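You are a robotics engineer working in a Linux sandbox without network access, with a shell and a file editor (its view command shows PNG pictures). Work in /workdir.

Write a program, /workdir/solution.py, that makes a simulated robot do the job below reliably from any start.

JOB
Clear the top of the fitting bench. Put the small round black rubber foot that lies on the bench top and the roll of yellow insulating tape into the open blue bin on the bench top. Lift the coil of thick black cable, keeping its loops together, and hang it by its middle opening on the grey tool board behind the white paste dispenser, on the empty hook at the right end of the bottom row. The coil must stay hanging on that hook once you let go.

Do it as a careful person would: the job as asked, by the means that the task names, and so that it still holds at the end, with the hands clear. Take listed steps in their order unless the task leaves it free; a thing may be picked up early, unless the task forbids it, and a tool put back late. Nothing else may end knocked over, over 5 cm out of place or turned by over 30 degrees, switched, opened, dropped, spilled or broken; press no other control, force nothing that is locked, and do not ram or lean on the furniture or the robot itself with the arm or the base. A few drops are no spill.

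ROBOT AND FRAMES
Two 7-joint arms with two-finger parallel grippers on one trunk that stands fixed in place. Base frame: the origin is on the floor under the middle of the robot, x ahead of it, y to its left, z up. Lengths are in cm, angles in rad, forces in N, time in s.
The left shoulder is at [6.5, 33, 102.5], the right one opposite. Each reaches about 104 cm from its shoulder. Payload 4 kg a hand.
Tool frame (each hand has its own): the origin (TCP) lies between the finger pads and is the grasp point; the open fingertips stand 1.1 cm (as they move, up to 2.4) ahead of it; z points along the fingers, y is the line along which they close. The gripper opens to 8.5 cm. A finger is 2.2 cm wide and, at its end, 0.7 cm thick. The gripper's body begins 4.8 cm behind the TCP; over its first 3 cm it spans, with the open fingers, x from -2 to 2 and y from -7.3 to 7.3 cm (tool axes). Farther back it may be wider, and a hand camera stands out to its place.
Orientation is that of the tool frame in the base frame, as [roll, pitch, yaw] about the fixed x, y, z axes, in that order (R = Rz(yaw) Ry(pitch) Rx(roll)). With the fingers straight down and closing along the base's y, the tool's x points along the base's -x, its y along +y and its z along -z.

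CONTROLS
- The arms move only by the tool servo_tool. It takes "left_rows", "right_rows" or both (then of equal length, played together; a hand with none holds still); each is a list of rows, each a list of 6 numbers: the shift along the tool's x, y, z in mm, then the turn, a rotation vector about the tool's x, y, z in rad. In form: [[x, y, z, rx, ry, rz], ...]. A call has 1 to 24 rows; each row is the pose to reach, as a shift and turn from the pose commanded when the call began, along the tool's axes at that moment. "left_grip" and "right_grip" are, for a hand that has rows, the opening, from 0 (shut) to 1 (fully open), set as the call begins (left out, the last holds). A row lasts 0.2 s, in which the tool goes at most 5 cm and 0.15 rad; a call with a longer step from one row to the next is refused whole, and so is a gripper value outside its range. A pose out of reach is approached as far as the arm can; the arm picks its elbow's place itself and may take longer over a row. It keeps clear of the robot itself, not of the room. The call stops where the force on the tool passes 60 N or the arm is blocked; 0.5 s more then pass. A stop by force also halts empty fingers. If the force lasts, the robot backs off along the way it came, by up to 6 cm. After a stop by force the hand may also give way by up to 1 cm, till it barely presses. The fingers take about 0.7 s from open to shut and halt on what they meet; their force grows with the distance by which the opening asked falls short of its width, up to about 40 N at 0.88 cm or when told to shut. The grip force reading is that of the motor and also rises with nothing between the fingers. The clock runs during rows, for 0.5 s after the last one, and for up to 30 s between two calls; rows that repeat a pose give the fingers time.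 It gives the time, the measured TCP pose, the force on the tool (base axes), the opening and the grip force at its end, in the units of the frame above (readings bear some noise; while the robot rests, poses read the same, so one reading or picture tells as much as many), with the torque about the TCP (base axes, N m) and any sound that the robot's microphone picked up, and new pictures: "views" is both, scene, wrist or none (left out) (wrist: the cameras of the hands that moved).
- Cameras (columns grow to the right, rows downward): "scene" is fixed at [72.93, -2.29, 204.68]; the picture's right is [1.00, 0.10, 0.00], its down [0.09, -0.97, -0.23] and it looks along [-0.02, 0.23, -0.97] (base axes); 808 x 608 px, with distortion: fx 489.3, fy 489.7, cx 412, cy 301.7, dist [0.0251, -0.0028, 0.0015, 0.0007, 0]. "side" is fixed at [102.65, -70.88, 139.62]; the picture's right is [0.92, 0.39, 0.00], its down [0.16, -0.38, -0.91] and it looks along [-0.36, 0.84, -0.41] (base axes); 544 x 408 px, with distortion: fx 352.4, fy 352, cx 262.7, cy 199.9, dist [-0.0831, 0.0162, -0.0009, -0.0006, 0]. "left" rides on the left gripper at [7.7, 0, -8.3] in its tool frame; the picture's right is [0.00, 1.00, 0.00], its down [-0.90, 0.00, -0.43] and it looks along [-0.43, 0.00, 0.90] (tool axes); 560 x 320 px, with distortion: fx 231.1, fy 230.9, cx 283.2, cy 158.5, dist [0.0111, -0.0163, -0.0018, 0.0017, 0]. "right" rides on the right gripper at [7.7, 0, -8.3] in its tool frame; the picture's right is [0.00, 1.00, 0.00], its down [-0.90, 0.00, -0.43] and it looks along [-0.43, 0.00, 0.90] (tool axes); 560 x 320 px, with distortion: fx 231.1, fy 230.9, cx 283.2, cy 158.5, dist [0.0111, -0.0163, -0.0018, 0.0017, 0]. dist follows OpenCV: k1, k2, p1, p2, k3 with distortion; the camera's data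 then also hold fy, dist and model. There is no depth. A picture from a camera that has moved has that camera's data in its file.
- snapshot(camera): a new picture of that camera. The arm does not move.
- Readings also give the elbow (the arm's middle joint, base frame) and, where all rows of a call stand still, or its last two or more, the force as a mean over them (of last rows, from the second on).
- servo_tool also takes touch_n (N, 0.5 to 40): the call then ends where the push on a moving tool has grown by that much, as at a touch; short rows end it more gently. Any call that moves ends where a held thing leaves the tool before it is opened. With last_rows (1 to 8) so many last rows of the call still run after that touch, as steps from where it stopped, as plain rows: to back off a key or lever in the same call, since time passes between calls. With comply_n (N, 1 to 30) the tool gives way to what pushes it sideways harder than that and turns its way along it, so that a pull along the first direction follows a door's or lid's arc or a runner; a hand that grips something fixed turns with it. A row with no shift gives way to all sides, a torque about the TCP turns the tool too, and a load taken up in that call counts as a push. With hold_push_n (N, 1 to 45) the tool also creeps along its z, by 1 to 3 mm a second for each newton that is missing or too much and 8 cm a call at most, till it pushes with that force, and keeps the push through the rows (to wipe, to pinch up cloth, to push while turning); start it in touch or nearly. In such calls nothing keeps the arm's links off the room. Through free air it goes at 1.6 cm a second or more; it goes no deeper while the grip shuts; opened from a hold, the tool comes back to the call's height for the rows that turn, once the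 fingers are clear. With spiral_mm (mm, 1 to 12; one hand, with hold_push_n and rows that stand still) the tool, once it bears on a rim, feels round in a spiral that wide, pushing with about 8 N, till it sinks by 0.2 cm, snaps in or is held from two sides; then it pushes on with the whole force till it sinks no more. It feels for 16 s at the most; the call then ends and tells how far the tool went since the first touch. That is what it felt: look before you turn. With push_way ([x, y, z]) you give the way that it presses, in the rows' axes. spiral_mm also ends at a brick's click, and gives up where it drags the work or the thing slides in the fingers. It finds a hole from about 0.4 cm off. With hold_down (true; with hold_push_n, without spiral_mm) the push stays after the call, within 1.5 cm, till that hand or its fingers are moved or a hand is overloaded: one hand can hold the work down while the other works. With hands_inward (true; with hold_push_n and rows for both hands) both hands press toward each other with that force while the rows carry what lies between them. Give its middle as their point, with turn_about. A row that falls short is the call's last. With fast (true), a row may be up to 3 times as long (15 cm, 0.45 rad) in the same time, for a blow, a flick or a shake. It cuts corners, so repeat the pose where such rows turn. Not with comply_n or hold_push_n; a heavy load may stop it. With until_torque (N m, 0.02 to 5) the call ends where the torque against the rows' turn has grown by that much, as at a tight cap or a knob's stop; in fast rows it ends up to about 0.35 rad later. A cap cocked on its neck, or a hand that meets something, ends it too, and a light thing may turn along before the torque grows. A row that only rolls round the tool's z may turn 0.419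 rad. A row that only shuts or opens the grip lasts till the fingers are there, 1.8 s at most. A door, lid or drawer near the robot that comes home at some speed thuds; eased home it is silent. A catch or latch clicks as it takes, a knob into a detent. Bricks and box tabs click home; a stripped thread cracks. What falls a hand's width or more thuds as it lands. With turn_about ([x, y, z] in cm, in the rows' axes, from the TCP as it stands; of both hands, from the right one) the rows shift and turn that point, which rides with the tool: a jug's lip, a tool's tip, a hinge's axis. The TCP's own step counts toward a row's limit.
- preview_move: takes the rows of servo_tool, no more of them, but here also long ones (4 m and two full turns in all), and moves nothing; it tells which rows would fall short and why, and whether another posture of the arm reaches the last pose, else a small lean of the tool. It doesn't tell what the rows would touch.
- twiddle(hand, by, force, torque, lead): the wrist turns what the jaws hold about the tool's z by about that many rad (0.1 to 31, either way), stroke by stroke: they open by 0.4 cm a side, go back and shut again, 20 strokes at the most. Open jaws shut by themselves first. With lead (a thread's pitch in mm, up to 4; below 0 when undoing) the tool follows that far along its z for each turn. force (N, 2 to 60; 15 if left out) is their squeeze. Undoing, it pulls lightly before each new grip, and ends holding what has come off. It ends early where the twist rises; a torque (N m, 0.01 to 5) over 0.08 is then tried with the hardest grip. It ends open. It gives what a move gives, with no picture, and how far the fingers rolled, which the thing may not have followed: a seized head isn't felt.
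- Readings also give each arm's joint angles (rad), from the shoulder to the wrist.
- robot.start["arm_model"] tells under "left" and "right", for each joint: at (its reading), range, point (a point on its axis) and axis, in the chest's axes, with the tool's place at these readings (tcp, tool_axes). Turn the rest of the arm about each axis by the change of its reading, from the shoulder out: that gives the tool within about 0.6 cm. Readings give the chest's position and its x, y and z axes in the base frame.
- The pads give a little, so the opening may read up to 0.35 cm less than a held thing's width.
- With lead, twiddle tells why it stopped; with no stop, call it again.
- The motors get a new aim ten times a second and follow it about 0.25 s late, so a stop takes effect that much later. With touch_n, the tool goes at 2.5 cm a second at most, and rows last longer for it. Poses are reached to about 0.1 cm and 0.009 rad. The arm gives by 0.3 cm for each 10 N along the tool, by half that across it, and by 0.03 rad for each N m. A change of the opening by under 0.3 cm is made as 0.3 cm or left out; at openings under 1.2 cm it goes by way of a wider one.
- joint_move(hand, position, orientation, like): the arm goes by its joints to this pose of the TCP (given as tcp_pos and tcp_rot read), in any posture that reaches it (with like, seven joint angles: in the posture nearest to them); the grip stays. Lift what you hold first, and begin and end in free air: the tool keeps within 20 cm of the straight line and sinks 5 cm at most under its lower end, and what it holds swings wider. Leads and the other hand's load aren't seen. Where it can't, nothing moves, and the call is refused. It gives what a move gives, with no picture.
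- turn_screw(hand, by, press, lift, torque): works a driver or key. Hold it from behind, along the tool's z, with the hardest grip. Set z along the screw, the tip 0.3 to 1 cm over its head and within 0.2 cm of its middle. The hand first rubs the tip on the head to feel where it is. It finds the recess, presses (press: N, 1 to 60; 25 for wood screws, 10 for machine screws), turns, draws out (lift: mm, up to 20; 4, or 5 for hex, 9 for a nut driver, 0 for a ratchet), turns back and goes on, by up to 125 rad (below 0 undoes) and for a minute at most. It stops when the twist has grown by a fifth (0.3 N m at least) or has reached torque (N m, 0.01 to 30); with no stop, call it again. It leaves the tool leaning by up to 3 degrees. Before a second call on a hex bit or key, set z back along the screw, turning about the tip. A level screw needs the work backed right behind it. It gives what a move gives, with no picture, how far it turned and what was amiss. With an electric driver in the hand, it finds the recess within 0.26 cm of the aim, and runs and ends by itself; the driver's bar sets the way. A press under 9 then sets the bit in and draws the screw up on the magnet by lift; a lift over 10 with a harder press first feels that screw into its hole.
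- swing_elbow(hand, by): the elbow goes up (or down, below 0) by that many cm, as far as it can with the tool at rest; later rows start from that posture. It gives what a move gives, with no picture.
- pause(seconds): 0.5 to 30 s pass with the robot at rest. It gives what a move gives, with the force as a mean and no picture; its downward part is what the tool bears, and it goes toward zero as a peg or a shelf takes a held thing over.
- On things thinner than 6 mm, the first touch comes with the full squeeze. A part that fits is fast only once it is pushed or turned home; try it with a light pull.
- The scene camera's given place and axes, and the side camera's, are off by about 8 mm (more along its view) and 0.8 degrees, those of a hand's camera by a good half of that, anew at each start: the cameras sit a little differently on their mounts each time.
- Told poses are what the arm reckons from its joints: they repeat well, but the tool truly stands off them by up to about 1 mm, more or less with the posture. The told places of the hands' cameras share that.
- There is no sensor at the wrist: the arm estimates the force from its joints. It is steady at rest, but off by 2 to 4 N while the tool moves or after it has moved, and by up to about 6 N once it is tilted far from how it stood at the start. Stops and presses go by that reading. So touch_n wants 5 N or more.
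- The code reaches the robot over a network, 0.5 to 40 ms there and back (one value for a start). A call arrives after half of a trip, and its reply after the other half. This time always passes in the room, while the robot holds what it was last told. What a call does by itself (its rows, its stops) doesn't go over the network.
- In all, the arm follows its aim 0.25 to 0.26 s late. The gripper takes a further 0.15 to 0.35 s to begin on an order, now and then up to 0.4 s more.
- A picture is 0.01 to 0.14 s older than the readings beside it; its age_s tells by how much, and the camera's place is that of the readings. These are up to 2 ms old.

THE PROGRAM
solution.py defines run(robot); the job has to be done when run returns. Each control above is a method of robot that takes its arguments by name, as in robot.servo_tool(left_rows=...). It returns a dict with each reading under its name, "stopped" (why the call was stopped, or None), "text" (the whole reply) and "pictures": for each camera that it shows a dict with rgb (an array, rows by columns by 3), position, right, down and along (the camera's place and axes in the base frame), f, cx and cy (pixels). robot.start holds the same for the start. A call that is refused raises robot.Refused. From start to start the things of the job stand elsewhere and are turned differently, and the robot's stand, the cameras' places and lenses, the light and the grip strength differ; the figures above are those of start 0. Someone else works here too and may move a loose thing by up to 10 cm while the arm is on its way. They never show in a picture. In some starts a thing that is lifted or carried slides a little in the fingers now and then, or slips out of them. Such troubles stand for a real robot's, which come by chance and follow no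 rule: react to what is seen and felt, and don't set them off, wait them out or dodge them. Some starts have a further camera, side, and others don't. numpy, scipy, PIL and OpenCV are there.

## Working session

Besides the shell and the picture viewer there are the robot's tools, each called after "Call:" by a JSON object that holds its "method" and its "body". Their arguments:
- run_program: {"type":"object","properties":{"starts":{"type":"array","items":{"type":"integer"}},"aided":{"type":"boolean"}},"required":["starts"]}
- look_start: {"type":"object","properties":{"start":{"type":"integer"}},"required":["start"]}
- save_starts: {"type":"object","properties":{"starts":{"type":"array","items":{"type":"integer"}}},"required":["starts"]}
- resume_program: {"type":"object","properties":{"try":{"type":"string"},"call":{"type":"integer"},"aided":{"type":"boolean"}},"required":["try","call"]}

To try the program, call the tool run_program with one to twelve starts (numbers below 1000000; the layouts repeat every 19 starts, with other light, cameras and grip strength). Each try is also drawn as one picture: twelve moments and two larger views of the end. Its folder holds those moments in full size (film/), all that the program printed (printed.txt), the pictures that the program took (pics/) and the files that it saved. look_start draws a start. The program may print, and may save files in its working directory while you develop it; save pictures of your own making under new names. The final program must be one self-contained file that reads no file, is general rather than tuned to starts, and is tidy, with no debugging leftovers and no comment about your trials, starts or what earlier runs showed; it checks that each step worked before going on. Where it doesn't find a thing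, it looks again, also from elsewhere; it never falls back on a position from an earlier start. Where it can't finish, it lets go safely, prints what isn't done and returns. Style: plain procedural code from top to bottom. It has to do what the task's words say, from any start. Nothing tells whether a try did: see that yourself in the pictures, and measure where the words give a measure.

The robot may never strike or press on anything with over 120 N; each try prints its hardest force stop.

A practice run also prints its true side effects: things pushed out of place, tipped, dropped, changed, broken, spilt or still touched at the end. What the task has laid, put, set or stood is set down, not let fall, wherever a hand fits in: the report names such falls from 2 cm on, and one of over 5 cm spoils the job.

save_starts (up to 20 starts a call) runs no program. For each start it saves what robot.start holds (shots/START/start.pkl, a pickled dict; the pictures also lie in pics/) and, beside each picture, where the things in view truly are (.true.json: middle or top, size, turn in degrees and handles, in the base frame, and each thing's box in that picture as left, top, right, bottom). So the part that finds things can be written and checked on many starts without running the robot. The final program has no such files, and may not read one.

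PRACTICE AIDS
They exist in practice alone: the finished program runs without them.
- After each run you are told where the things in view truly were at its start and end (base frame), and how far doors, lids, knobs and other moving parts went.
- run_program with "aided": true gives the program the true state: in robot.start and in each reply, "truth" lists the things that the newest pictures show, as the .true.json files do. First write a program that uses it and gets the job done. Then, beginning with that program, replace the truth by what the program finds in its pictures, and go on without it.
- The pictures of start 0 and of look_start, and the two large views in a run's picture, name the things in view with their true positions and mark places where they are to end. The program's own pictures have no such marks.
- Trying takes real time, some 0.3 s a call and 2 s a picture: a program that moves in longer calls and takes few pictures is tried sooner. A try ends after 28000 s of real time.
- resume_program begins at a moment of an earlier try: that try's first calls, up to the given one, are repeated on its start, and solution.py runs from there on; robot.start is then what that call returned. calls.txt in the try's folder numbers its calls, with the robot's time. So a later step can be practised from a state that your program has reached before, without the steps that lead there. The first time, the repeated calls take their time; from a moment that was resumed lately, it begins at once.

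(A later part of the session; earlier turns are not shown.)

View /workdir/v/sheet0.jpg

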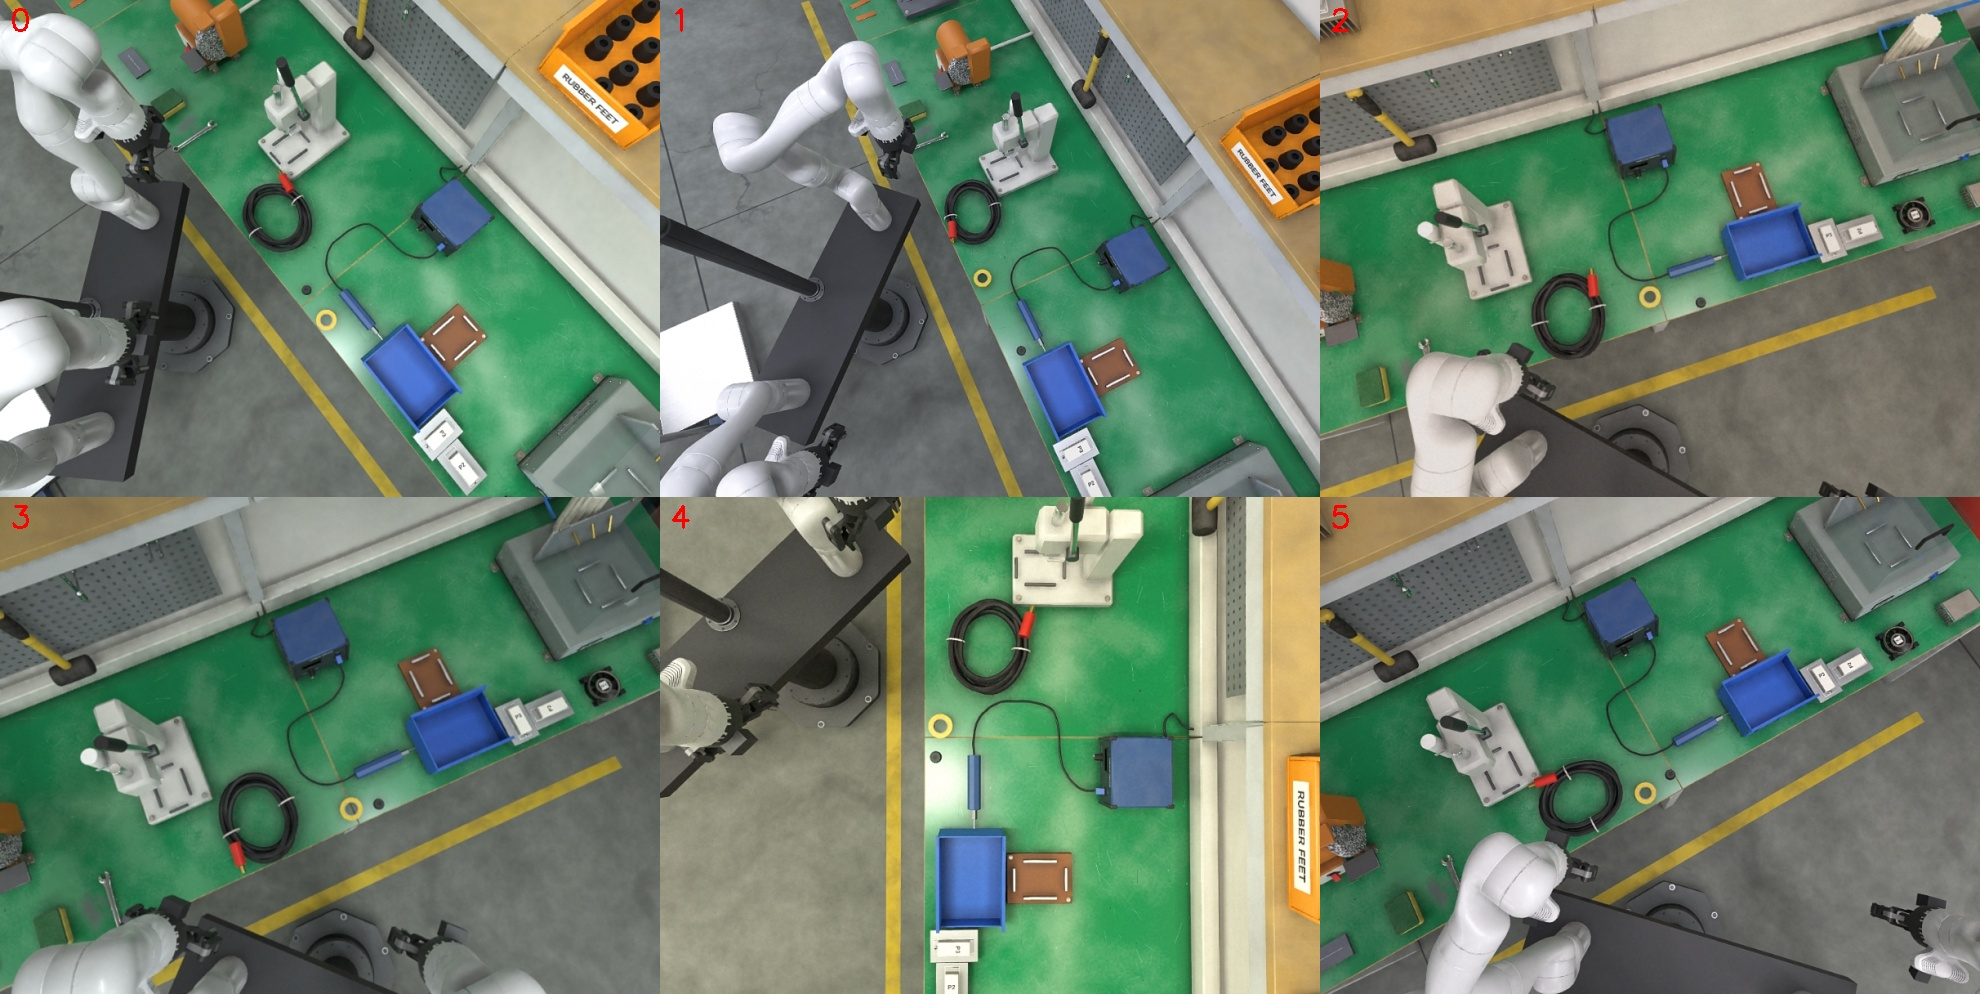

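View /workdir/v/sheet6.jpg

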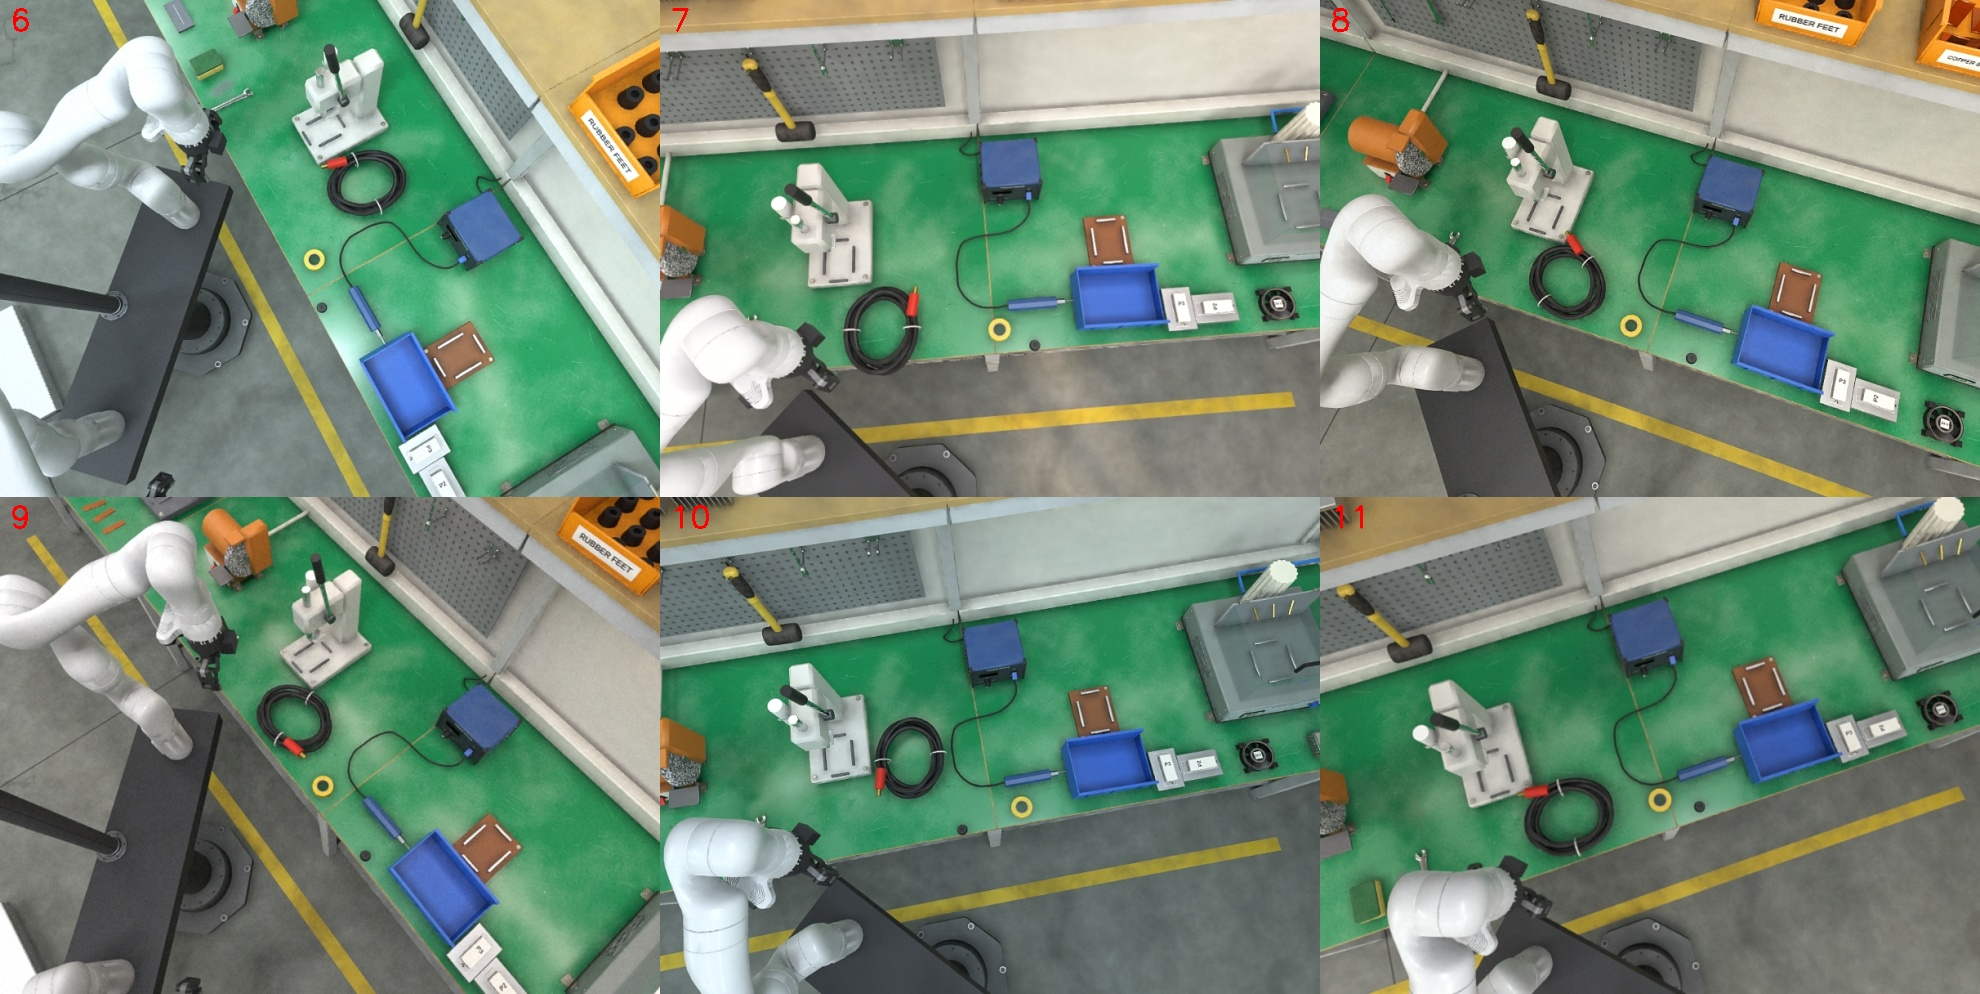

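View /workdir/v/sheet12.jpg

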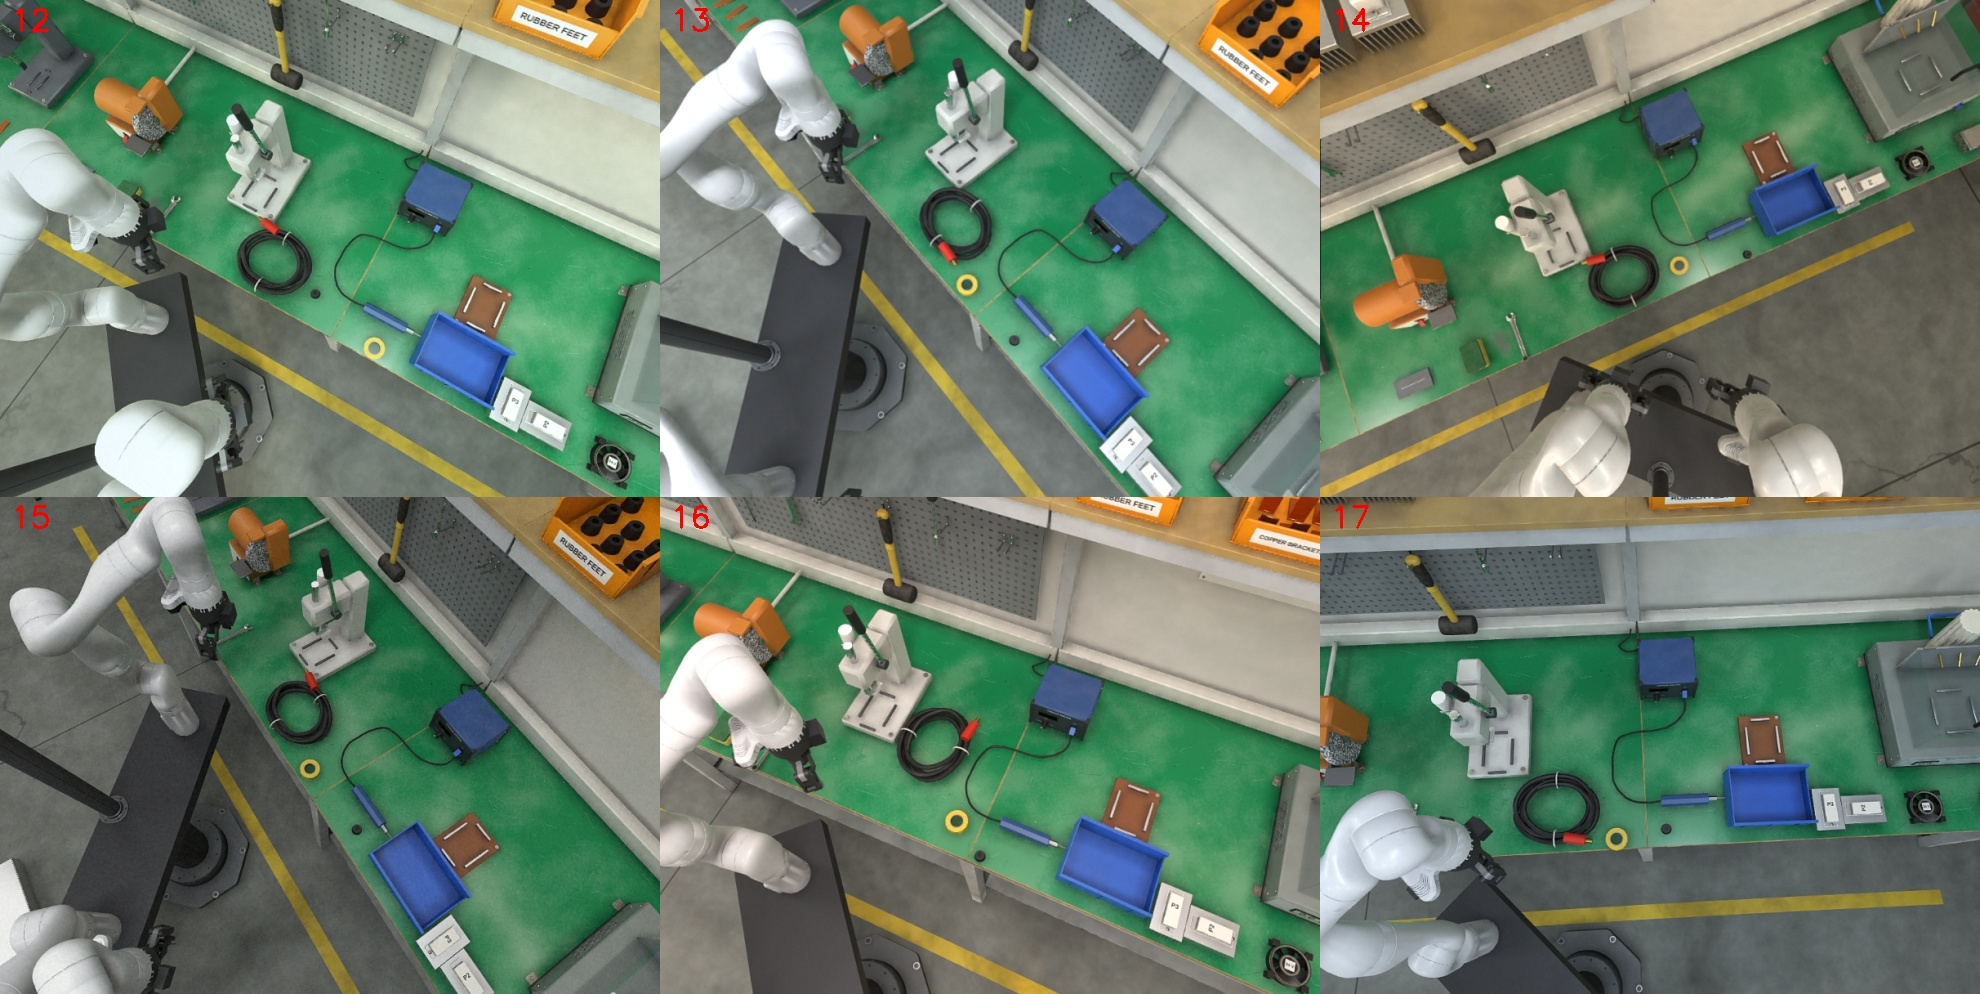

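```bash
cd /workdir; cat > sheet2.py <<'E'
import pickle,numpy as np,cv2,json
def proj(p,P):
    d=np.array(P)-p['position']; x=d@p['right']/(d@p['along']); y=d@p['down']/(d@p['along'])
    k1,k2,p1,p2,k3=p['dist']; r2=x*x+y*y; g=1+k1*r2+k2*r2*r2
    return p['cx']+p['f']*(x*g+2*p1*x*y+p2*(r2+2*x*x)), p['cy']+p['fy']*(y*g+p1*(r2+2*y*y)+2*p2*x*y)
ims=[]
for s in range(0,12):
    d=pickle.load(open(f'shots/{s}/start.pkl','rb'))
    p=d['pictures']['side']
    im=p['rgb'].copy()
    import glob
    th={}
    for f in glob.glob(f'shots/{s}/pics/*.true.json'):
        for t in json.load(open(f))['things']: th[t['name']]=t
    u,v=proj(p,th['bottom right middle tool board hook']['top'])
    cv2.circle(im,(int(u),int(v)),14,(255,0,0),1)
    im=cv2.resize(im,(544,408))
    cv2.putText(im,str(s),(10,30),0,1,(255,0,0),2)
    ims.append(im)
cv2.imwrite(f'v/side.jpg',np.vstack([np.hstack(ims[i:i+3]) for i in (0,3,6,9)])[...,::-1])
E
python3 sheet2.py
```

```text
(no output)
```

View /workdir/v/side.jpg

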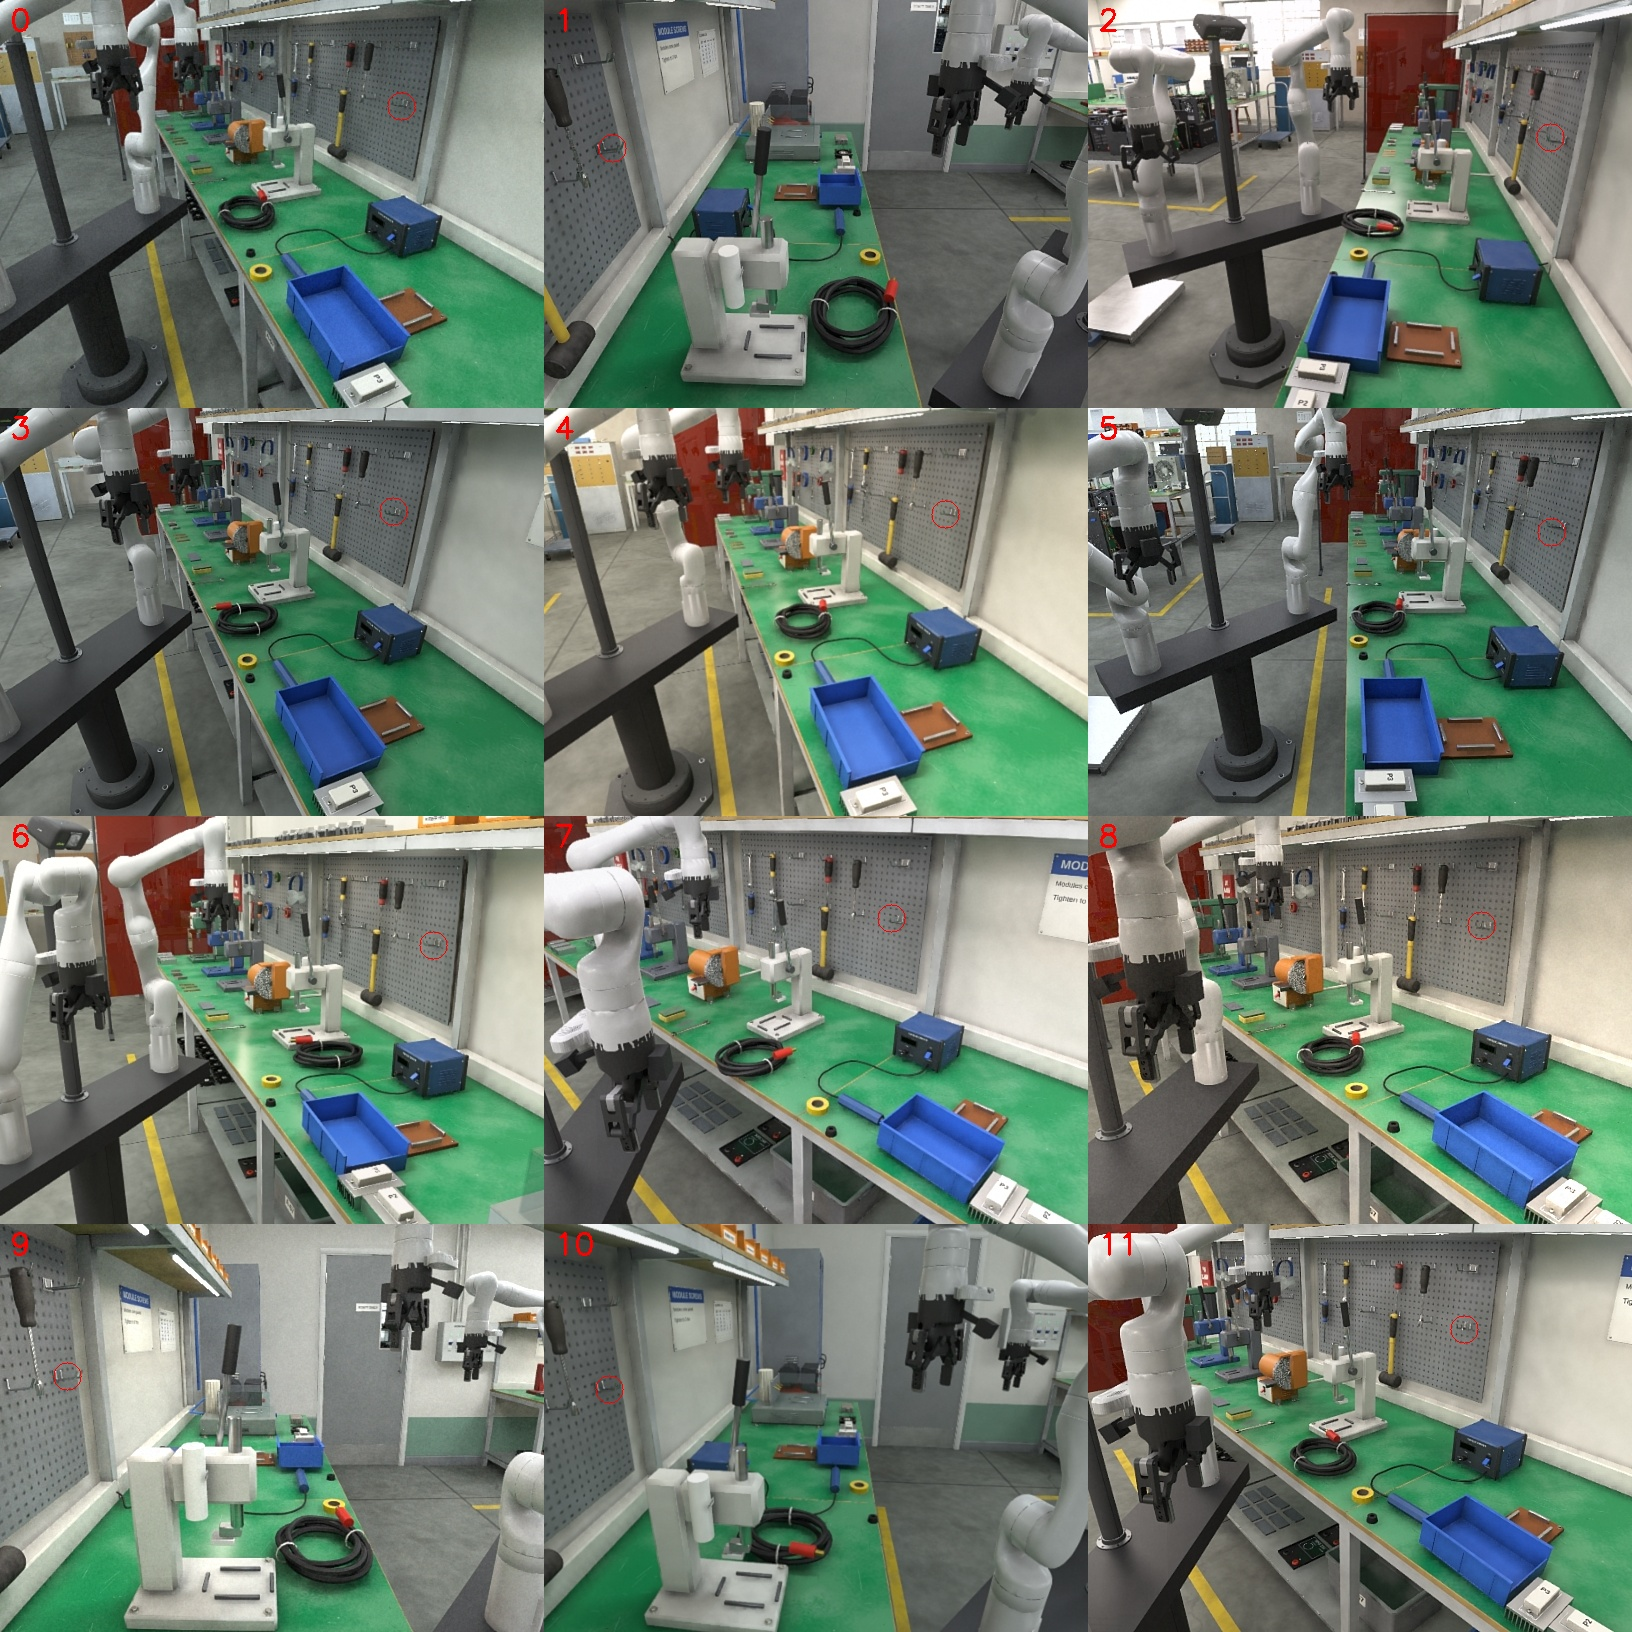

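```bash
cd /workdir; cat > kin.py <<'E'
import pickle,numpy as np
from scipy.spatial.transform import Rotation as Rot
from scipy.optimize import least_squares
D=pickle.load(open('/workdir/shots/0/start.pkl','rb'))
M=D['arm_model']; CH=np.array([0,0,102.48])
N=np.array([1,1,0])/2**.5; T=np.array([1,-1,0])/2**.5; Z=np.array([0,0,1.])
def B(n,t,z): return n*N+t*T+z*Z
def nt(p): p=np.array(p); return np.round([p@N,p@T,p[2]],2)
def fk(hand,q,pts=False):
    m=M[hand]; R=np.eye(3); p=np.zeros(3); P=[]
    for i in range(7):
        a=np.array(m['axis'][i]); a=a/np.linalg.norm(a); c=np.array(m['point'][i])
        P.append(R@c+p+CH)
        Ri=Rot.from_rotvec(a*(q[i]-m['at'][i])).as_matrix()
        p=R@(c-Ri@c)+p; R=R@Ri
    tcp=R@np.array(m['tcp'])+p+CH; Rt=R@np.array(m['tool_axes']).T
    return (tcp,Rt,P) if pts else (tcp,Rt)
def frame(z,x):
    z=np.array(z,float); z/=np.linalg.norm(z); x=np.array(x,float); x=x-z*(x@z); x/=np.linalg.norm(x)
    return np.column_stack([x,np.cross(z,x),z])
def ik(hand,p,R,q0,w=0.02):
    rg=np.array(M[hand]['range']); q0=np.array(q0,float)
    def f(q):
        a,b=fk(hand,q); return np.r_[a-p,30*Rot.from_matrix(R.T@b).as_rotvec(),w*(q-q0)]
    r=least_squares(f,np.clip(q0,rg[:,0]+1e-3,rg[:,1]-1e-3),bounds=(rg[:,0],rg[:,1]))
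    return r.x,np.linalg.norm(r.fun[:6])
if __name__=='__main__':
    np.set_printoptions(precision=2,suppress=True)
    for h in ('left','right'):
        print(h,fk(h,np.zeros(7),True))
    # candidates
    for h,p,R,q0 in [
      ('left',B(60,0,115),frame(-Z,N),[0,0.3,0,1.3,0,1.5,0]),
      ('left',B(60,0,115),frame(-Z,N),[0,-0.3,0,1.3,0,1.5,0]),
      ('left',B(95,19,120),frame(N,Z),[0,0.7,0,1.3,0,0,0]),
      ('right',B(55,35,105),frame(-Z+.7*N,N),[0.6,0.5,0,1.,0,1.,0]),
      ('right',B(62,70,82),frame(-Z+.8*N+.3*T,N),[0.4,1.3,0,.3,0,1.,0]),
      ]:
        q,e=ik(h,p,R,q0); print(h,q,e,[nt(x) for x in fk(h,q,True)[2][3:6:2]])
E
python3 kin.py
```

```text
left (array([  6.01,  32.85, 206.95]), array([[-1., -0., -0.],
       [ 0., -1., -0.],
       [-0., -0.,  1.]]), [array([ 6.  , 33.  , 89.64]), array([  6.  ,  33.54, 102.48]), array([  6.  ,  34.17, 123.52]), array([  6.  ,  33.53, 144.56]), array([  6.  ,  32.89, 165.4 ]), array([  6.  ,  32.88, 176.  ]), array([  6.  ,  32.86, 192.75])])
right (array([  5.99, -32.87, 206.95]), array([[-1.,  0., -0.],
       [-0., -1.,  0.],
       [-0.,  0.,  1.]]), [array([  6.  , -33.  ,  89.64]), array([  6.  , -33.53, 102.48]), array([  6.  , -34.17, 123.52]), array([  6.  , -33.54, 144.55]), array([  6. , -32.9, 165.4]), array([  6.  , -32.88, 176.  ]), array([  6.  , -32.87, 192.75])])
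left [-0.12  0.15  0.17  1.37 -0.02  1.63 -0.5 ] 8.956014270286103e-06 [array([ 32.81, -15.66, 144.09]), array([ 60.02,  -0.02, 145.95])]
left [-0.12  0.15  0.17  1.37 -0.02  1.63 -0.5 ] 1.061216620599852e-05 [array([ 32.8 , -15.65, 144.09]), array([ 60.02,  -0.02, 145.95])]
left [ 0.14  0.66  0.21  1.45 -1.17 -0.84  0.84] 6.433410488101973e-05 [array([ 43.47,   1.18, 135.76]), array([ 64.05,  18.98, 120.  ])]
right [ 0.61  0.67 -0.09  1.08 -0.02  0.79  0.13] 8.475269770007076e-06 [array([  6.33,  32.68, 135.62]), array([ 37.24,  35.01, 130.35])]
right [ 0.23  1.34 -0.17  0.45  0.05  0.66  0.64] 3.138183564739739e-05 [array([ 15.52,  49.49, 112.11]), array([ 43.16,  62.95, 105.52])]
```

```bash
cd /workdir; cat > lib0.py <<'E'
import numpy as np, cv2, pickle
from scipy.spatial.transform import Rotation as Rot
np.set_printoptions(precision=2,suppress=True,linewidth=160)
N=np.array([1,1,0])/2**.5; T=np.array([1,-1,0])/2**.5; Z=np.array([0,0,1.])
def B(n,t,z): return n*N+t*T+z*Z
def nt(p): p=np.array(p); return np.round([p@N,p@T,p[2]],2)
S={}
def frame(z,x):
    z=np.array(z,float); z/=np.linalg.norm(z); x=np.array(x,float); x=x-z*(x@z); x/=np.linalg.norm(x)
    return np.column_stack([x,np.cross(z,x),z])
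def pose(h):
    return np.array(S['r'][h+'_tcp_pos'],float),Rot.from_euler('xyz',S['r'][h+'_tcp_rot']).as_matrix()
def note(r):
    S['r']={**S.get('r',{}),**r}; return r
def show(h,tag=''):
    r=S['r']; p,R=pose(h)
    print(tag,h,'t',r['time_s'],'p',nt(p),'z',nt(R[:,2]),'F',nt(r[h+'_ft_force']),'M',nt(r[h+'_moment']),'w',r[h+'_width'],r[h+'_grip_force'],'q',np.array(r[h+'_joint angles']),'stop',r['stopped'])
def move(robot,h,p,R=None,grip=None,step=3.0,turn=0.1,**kw):
    p0,R0=pose(h)
    if R is None: R=R0
    d=R0.T@(np.array(p)-p0); w=Rot.from_matrix(R0.T@R).as_rotvec()
    n=int(max(1,np.ceil(np.linalg.norm(d)/step),np.ceil(np.linalg.norm(w)/turn)))
    m=min(n,23)
    rows=[list(np.r_[d*10,w]*(i+1)/n) for i in range(m)]
    if m==n: rows.append(rows[-1])
    a={h+'_rows':rows}
    if grip is not None: a[h+'_grip']=grip
    k2=dict(kw)
    if m<n: k2.pop('views',None)
    r=note(robot.servo_tool(**a,**k2))
    if m<n and not r['stopped']: return move(robot,h,p,R,None,step,turn,**kw)
    show(h,'move')
    return r
def jmove(robot,h,p,R,like):
    r=note(robot.joint_move(hand=h,position=list(p),orientation=list(Rot.from_matrix(R).as_euler('xyz')),like=list(like)))
    show(h,'jmove'); return r
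def grip(robot,h,g,**kw):
    r=note(robot.servo_tool(**{h+'_rows':[[0]*6]*2,h+'_grip':g},**kw)); show(h,'grip'); return r
def truth(r):
    return {t['name']:t for t in r.get('truth',[])}
E
cat > ex1.py <<'E'
def run(robot):
    note(robot.start); tr=truth(robot.start)
    hook=np.array(tr['bottom right middle tool board hook']['top']); hn,ht,hz=nt(hook)
    coil=np.array(tr['tied cable coil']['centre']); cn,ct,_=nt(coil)
    b=np.array(tr['parts bin']['centre'])
    r=jmove(robot,'right',B(25,50,120),frame(-Z+.5*N,N),[0.6,0.3,0,1.3,0,1.,0]); print(r['text'])
    r=jmove(robot,'left',B(55,ct+5,120),frame(-Z+.4*N,N),[0,0.2,0,1.3,0,1.3,0])
    r=move(robot,'left',B(cn,ct,102),frame(-Z+.47*N,N),views='wrist'); print(r['text'])
    move(robot,'left',B(cn,ct,90),frame(-Z+.47*N,N),views='wrist')
    move(robot,'left',B(cn-8,ct,92),frame(-Z+1.2*N,N),views='wrist')
    move(robot,'left',B(70,ht,115),frame(-Z+1.2*N,N))
    move(robot,'left',B(85,ht,118),frame(N+.2*Z,Z),views='wrist')
    move(robot,'left',B(100,ht,117),frame(N+.2*Z,Z),views='wrist')
    move(robot,'left',B(112,ht,114),frame(N+.1*Z,Z),views='both')
    move(robot,'left',B(108,ht-6,114),frame(N+.3*T+.1*Z,Z),views='wrist')
    move(robot,'left',B(108,ht+5,114),frame(N+.1*Z,Z),views='wrist')
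    move(robot,'left',B(80,ht,118),frame(N,Z))
    move(robot,'left',B(60,0,120),frame(N-Z,Z))
    d=b-np.array([6.5,-33,0]); d[2]=0; d/=np.linalg.norm(d)
    move(robot,'right',b-8*d+22*Z,frame(-Z+.8*d,Z),views='wrist')
    move(robot,'right',b-4*d+12*Z,frame(-Z+.9*d,Z),views='wrist')
    f=np.array(tr['rubber foot']['centre'])
    move(robot,'right',f+22*Z,frame(-Z+.7*d,Z),views='wrist')
    move(robot,'right',f+8*Z,frame(-Z+.7*d,Z),views='wrist')
E
cat lib0.py ex1.py > solution.py
```

```text
(no output)
```

Call:
{"method": "run_program", "body": {"starts": [0], "aided": true}}

```text
start 0: the program ran to its end; ended at 52 s after 17 calls; force stops 0; side effects: none; picture: runs/003_start0/film.png
truly, at the start (base frame, cm): rubber foot middle [62.9, 13.0, 78.8], turned 26.0 degrees; parts bin middle [95.6, -9.1, 82.8], turned 45.0 degrees; insulating tape middle [70.1, 4.3, 78.9], turned 135.0 degrees; tied cable coil middle [51.2, 35.6, 81.2], turned 135.0 degrees; bottom right middle tool board hook top [98.2, 70.7, 117.7], turned -45.0 degrees; paste dispenser lever middle [57.2, 57.2, 116.5], turned to -0.0 degrees (shut 0.0, open 70.0); paste dispenser ram middle [52.7, 59.8, 100.0], slid to -0.0 (shut 0.0, open 6.0)
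truly, at the end (base frame, cm): rubber foot middle [62.9, 13.0, 78.8], turned 26.0 degrees; parts bin middle [95.6, -9.1, 82.8], turned 45.0 degrees; insulating tape middle [70.1, 4.3, 78.9], turned 135.0 degrees; tied cable coil middle [51.2, 35.6, 81.2], turned 135.0 degrees; bottom right middle tool board hook top [98.2, 70.7, 117.7], turned -45.0 degrees; electric screwdriver middle [79.2, 8.5, 79.7], turned -45.0 degrees; paste dispenser lever middle [57.2, 57.2, 116.5], turned to -0.0 degrees (shut 0.0, open 70.0); driver cord middle [81.7, 27.8, 78.6]; screwdriver bit middle [85.4, 2.3, 79.7], turned to 0.0 degrees (shut 0.0, open 360.0); paste dispenser ram middle [52.7, 59.8, 100.0], slid to -0.0 (shut 0.0, open 6.0); driver controller torque dial middle [97.1, 35.6, 82.0], turned to 0.0 degrees (shut 0.0, open 240.0); driver controller power switch middle [103.2, 29.6, 84.1], turned to -0.0 degrees (shut 0.0, open 60.0)
truly, parts that move: paste dispenser lever turns from 0 (shut) to 70 (open) degrees: -0 at the start, -0 to -0 on the way, -0 at the end; paste dispenser ram slides from 0 (shut) to 60 (open) mm: -0 at the start, -0 to -0 on the way, -0 at the end; driver controller torque dial turns from 0 (shut) to 240 (open) degrees: 0 at the start, 0 to 0 on the way, 0 at the end; driver controller power switch turns from 0 (shut) to 60 (open) degrees: -0 at the start, -0 to -0 on the way, -0 at the end; screwdriver bit turns from 0 (shut) to 360 (open) degrees: 0 at the start, 0 to 0 on the way, 0 at the end
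position: [-0.0, 0.0, 102.48]
chest axes: [[1.0, 0.0, 0.0], [0.0, 1.0, 0.0], [0.0, 0.0, 1.0]]
move left t 21.0 p [61.36 11.15 90.02] z [ 0.42  0.   -0.91] F [-2.4  1.7 -0.6] M [0.07 0.37 0.26] w 8.51 0.1 q [ 0.62  0.41  0.59  2.05  0.24  0.47 -1.09] stop None
move left t 22.7 p [53.36 10.99 92.02] z [ 0.77  0.   -0.64] F [-1.48  1.06  0.4 ] M [-0.01  0.22  0.28] w 8.51 0.1 q [ 1.56  0.75  1.26  2.33  0.49  0.28 -1.76] stop None
move left t 25.4 p [ 69.98  19.52 115.  ] z [ 0.77 -0.   -0.64] F [-2.05  3.89  0.7 ] M [0.26 0.11 0.66] w 8.51 0.1 q [ 1.04  0.42  1.06  1.55  0.4   0.84 -1.11] stop None
move left t 27.9 p [ 84.94  19.46 118.02] z [0.98 0.   0.2 ] F [0.85 1.13 2.4 ] M [-0.23 -0.27  0.55] w 8.51 0.0 q [ 0.9   1.49  1.83  1.78  0.4  -0.12 -1.86] stop None
move left t 29.9 p [100.09  19.4  116.93] z [ 0.98 -0.01  0.19] F [0.28 1.56 1.9 ] M [-0.18 -0.01  0.57] w 8.51 0.1 q [ 0.55  1.5   1.77  1.38  0.31 -0.05 -1.86] stop None
move left t 31.6 p [111.99  19.5  114.02] z [0.99 0.   0.11] F [-1.77  0.64  2.3 ] M [-0.22 -0.25  0.57] w 8.51 0.0 q [ 0.24  1.41  1.55  0.92  0.35  0.11 -1.76] stop None
move left t 33.2 p [107.94  13.41 114.11] z [0.95 0.29 0.09] F [-0.99  1.27  1.  ] M [-0.16 -0.04  0.73] w 8.51 0.0 q [ 0.26  1.44  1.7   1.42  0.15 -0.68 -1.7 ] stop None
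move left t 34.8 p [108.04  24.43 113.97] z [ 1.  -0.   0.1] F [-1.34 -0.07 -0.9 ] M [-0.08  0.3   0.46] w 8.51 0.1 q [ 0.34  1.39  1.52  0.91  0.31  0.22 -1.69] stop None
move left t 37.5 p [ 80.01  19.47 117.85] z [ 1. -0.  0.] F [-0.07  1.91 -0.5 ] M [-0.09  0.25  0.61] w 8.51 0.1 q [ 1.07  1.17  1.68  1.82  0.37  0.02 -1.53] stop None
move left t 40.3 p [ 60.04  -0.06 119.98] z [ 0.71  0.01 -0.71] F [-0.07  1.2   0.1 ] M [-0.02  0.06  0.4 ] w 8.51 0.1 q [ 2.39  0.36  2.57  1.87  0.29  0.94 -0.73] stop None
move right t 44.3 p [ 54.11  70.14 104.81] z [ 0.54  0.31 -0.78] F [-1.56 -1.56  1.8 ] M [-0.04  0.28 -0.27] w 8.51 0.1 q [ 0.29  0.94  0.14  0.58 -0.15  0.96  0.06] stop None
move right t 45.9 p [57.75 71.96 94.81] z [ 0.58  0.34 -0.74] F [-1.63 -0.64  2.  ] M [-0.12  0.3  -0.13] w 8.51 0.0 q [ 0.3   1.07  0.13  0.66 -0.15  0.69  0.06] stop None
move right t 49.9 p [ 53.66  35.32 100.82] z [ 0.5   0.28 -0.82] F [-0.78 -0.92  1.7 ] M [-0.21  0.21 -0.04] w 8.51 0.1 q [ 1.02  0.72  0.44  1.16 -0.01  0.76 -0.49] stop None
move right t 51.7 p [53.61 35.26 86.81] z [ 0.49  0.29 -0.82] F [-1.41 -0.99  2.3 ] M [0.08 0.13 0.06] w 8.51 0.0 q [ 1.03  0.88  0.43  1.34 -0.02  0.44 -0.56] stop None
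```

```bash
cd /workdir; ls runs/003_start0 runs/003_start0/pics runs/003_start0/film; head -50 runs/003_start0/printed.txt; cat runs/003_start0/calls.txt | cut -c1-200 | head -8
cat > mont.py <<'E'
import sys,cv2,glob,numpy as np,os
# usage: mont.py out cols scale files...
out,cols,sc=sys.argv[1],int(sys.argv[2]),float(sys.argv[3])
ims=[]
for f in sys.argv[4:]:
    im=cv2.imread(f); im=cv2.resize(im,None,fx=sc,fy=sc,interpolation=cv2.INTER_CUBIC if sc>1 else cv2.INTER_AREA)
    cv2.putText(im,'/'.join(f.split('/')[-3::2]),(5,16),0,.5,(0,0,255),1); ims.append(im)
h=max(i.shape[0] for i in ims); w=max(i.shape[1] for i in ims)
ims=[cv2.copyMakeBorder(i,0,h-i.shape[0],0,w-i.shape[1],0) for i in ims]
while len(ims)%cols: ims.append(ims[0]*0)
cv2.imwrite(out,np.vstack([np.hstack(ims[i:i+cols]) for i in range(0,len(ims),cols)]))
E
python3 mont.py v/a.jpg 2 1.6 $(ls runs/003_start0/pics/*_left.png | grep -v 000_)
python3 mont.py v/b.jpg 2 1.6 $(ls runs/003_start0/pics/*_right.png | grep -v 000_)
```

```text
runs/003_start0:
calls.txt
film
film.png
pics
printed.txt
solution.py

runs/003_start0/film:
00_0s.png
01_6s.png
02_17s.png
03_17s.png
04_23s.png
05_28s.png
06_32s.png
07_38s.png
08_44s.png
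09_44s.png
10_50s.png
11_52s.png

runs/003_start0/pics:
000_left.json
000_left.png
000_right.json
000_right.png
000_scene.json
000_scene.png
000_side.json
000_side.png
005_left.json
005_left.png
006_left.json
006_left.png
007_left.json
007_left.png
010_left.json
010_left.png
012_left.json
012_left.png
013_left.json
013_left.png
013_scene.json
013_scene.png
014_left.json
014_left.png
015_left.json
015_left.png
019_right.json
019_right.png
021_right.json
021_right.png
022_right.json
022_right.png
024_right.json
024_right.png
jmove right t 5.8 p [ 25.    49.99 120.06] z [ 0.45 -0.   -0.89] F [-0.92 -0.92  0.2 ] M [ 0.01 -0.   -0.15] w 8.51 0.1 q [ 0.15  0.15  0.01  1.3  -0.28  1.32  0.67] stop None
time_s: 5.8
left_tcp_pos: [32.34, 32.66, 124.66]
left_tcp_rot: [3.142, 0.0, 3.14]
left_ft_force: [-1.6, -0.5, -1.0]
left_moment: [0.06, -0.35, 0.11]
left_width: 8.51
left_grip_force: 0.1
left_joint angles: [1.48, -0.278, 1.012, 1.304, 0.255, 1.976, 2.759]
left_elbow: [5.8, 44.11, 143.11]
right_tcp_pos: [53.02, -17.67, 120.06]
right_tcp_rot: [3.141, -0.466, 0.787]
right_ft_force: [-1.3, 0.0, 0.2]
right_moment: [0.01, 0.01, -0.15]
right_width: 8.51
right_grip_force: 0.1
right_joint angles: [0.148, 0.152, 0.009, 1.304, -0.284, 1.316, 0.667]
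right_elbow: [12.41, -32.59, 144.1]
chest position: [-0.0, 0.0, 102.48]
chest axes: [[1.0, 0.0, 0.0], [0.0, 1.0, 0.0], [0.0, 0.0, 1.0]]
jmove left t 17.3 p [ 54.94  16.03 120.04] z [ 0.37 -0.   -0.93] F [-3.11  1.13  2.3 ] M [-0.02  0.4   0.1 ] w 8.51 0.0 q [ 0.82  0.19  0.6   1.25  0.22  1.54 -1.  ] stop None
move left t 19.4 p [ 61.45  11.01 101.92] z [ 0.43 -0.   -0.9 ] F [-1.84  1.84 -0.3 ] M [0.13 0.33 0.3 ] w 8.51 0.0 q [ 0.69  0.21  0.63  1.84  0.28  0.85 -1.04] stop None
time_s: 19.4
left_tcp_pos: [51.24, 35.67, 101.92]
left_tcp_rot: [3.14, -0.441, 0.791]
left_ft_force: [0.0, -2.6, -0.3]
left_moment: [0.33, -0.14, 0.3]
left_width: 8.51
left_grip_force: 0.0
left_joint angles: [0.695, 0.215, 0.627, 1.843, 0.279, 0.855, -1.044]
left_elbow: [13.59, 27.5, 143.5]
right_tcp_pos: [53.03, -17.66, 120.04]
right_tcp_rot: [3.141, -0.466, 0.789]
right_ft_force: [-1.1, -0.9, 1.1]
right_moment: [0.16, -0.15, -0.07]
right_width: 8.51
right_grip_force: 0.1
right_joint angles: [0.148, 0.152, 0.009, 1.304, -0.284, 1.314, 0.668]
right_elbow: [12.41, -32.59, 144.1]
left joints allow a turn about the tool's z of: [4.363, -3.316]
chest position: [-0.0, 0.0, 102.48]
chest axes: [[1.0, 0.0, 0.0], [0.0, 1.0, 0.0], [0.0, 0.0, 1.0]]
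move left t 21.0 p [61.36 11.15 90.02] z [ 0.42  0.   -0.91] F [-2.4  1.7 -0.6] M [0.07 0.37 0.26] w 8.51 0.1 q [ 0.62  0.41  0.59  2.05  0.24  0.47 -1.09] stop None
move left t 22.7 p [53.36 10.99 92.02] z [ 0.77  0.   -0.64] F [-1.48  1.06  0.4 ] M [-0.01  0.22  0.28] w 8.51 0.1 q [ 1.56  0.75  1.26  2.33  0.49  0.28 -1.76] stop None
move left t 25.4 p [ 69.98  19.52 115.  ] z [ 0.77 -0.   -0.64] F [-2.05  3.89  0.7 ] M [0.26 0.11 0.66] w 8.51 0.1 q [ 1.04  0.42  1.06  1.55  0.4   0.84 -1.11] stop None
move left t 27.9 p [ 84.94  19.46 118.02] z [0.98 0.   0.2 ] F [0.85 1.13 2.4 ] M [-0.23 -0.27  0.55] w 8.51 0.0 q [ 0.9   1.49  1.83  1.78  0.4  -0.12 -1.86] stop None
move left t 29.9 p [100.09  19.4  116.93] z [ 0.98 -0.01  0.19] F [0.28 1.56 1.9 ] M [-0.18 -0.01  0.57] w 8.51 0.1 q [ 0.55  1.5   1.77  1.38  0.31 -0.05 -1.86] stop None
move left t 31.6 p [111.99  19.5  114.02] z [0.99 0.   0.11] F [-1.77  0.64  2.3 ] M [-0.22 -0.25  0.57] w 8.51 0.0 q [ 0.24  1.41  1.55  0.92  0.35  0.11 -1.76] stop None
move left t 33.2 p [107.94  13.41 114.11] z [0.95 0.29 0.09] F [-0.99  1.27  1.  ] M [-0.16 -0.04  0.73] w 8.51 0.0 q [ 0.26  1.44  1.7   1.42  0.15 -0.68 -1.7 ] stop None
move left t 34.8 p [108.04  24.43 113.97] z [ 1.  -0.   0.1] F [-1.34 -0.07 -0.9 ] M [-0.08  0.3   0.46] w 8.51 0.1 q [ 0.34  1.39  1.52  0.91  0.31  0.22 -1.69] stop None
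1 5.8 s joint_move
2 17.3 s joint_move
3 19.4 s servo_tool
4 21.0 s servo_tool
5 22.7 s servo_tool
6 25.4 s servo_tool
7 27.9 s servo_tool
8 29.9 s servo_tool
```

View /workdir/v/a.jpg

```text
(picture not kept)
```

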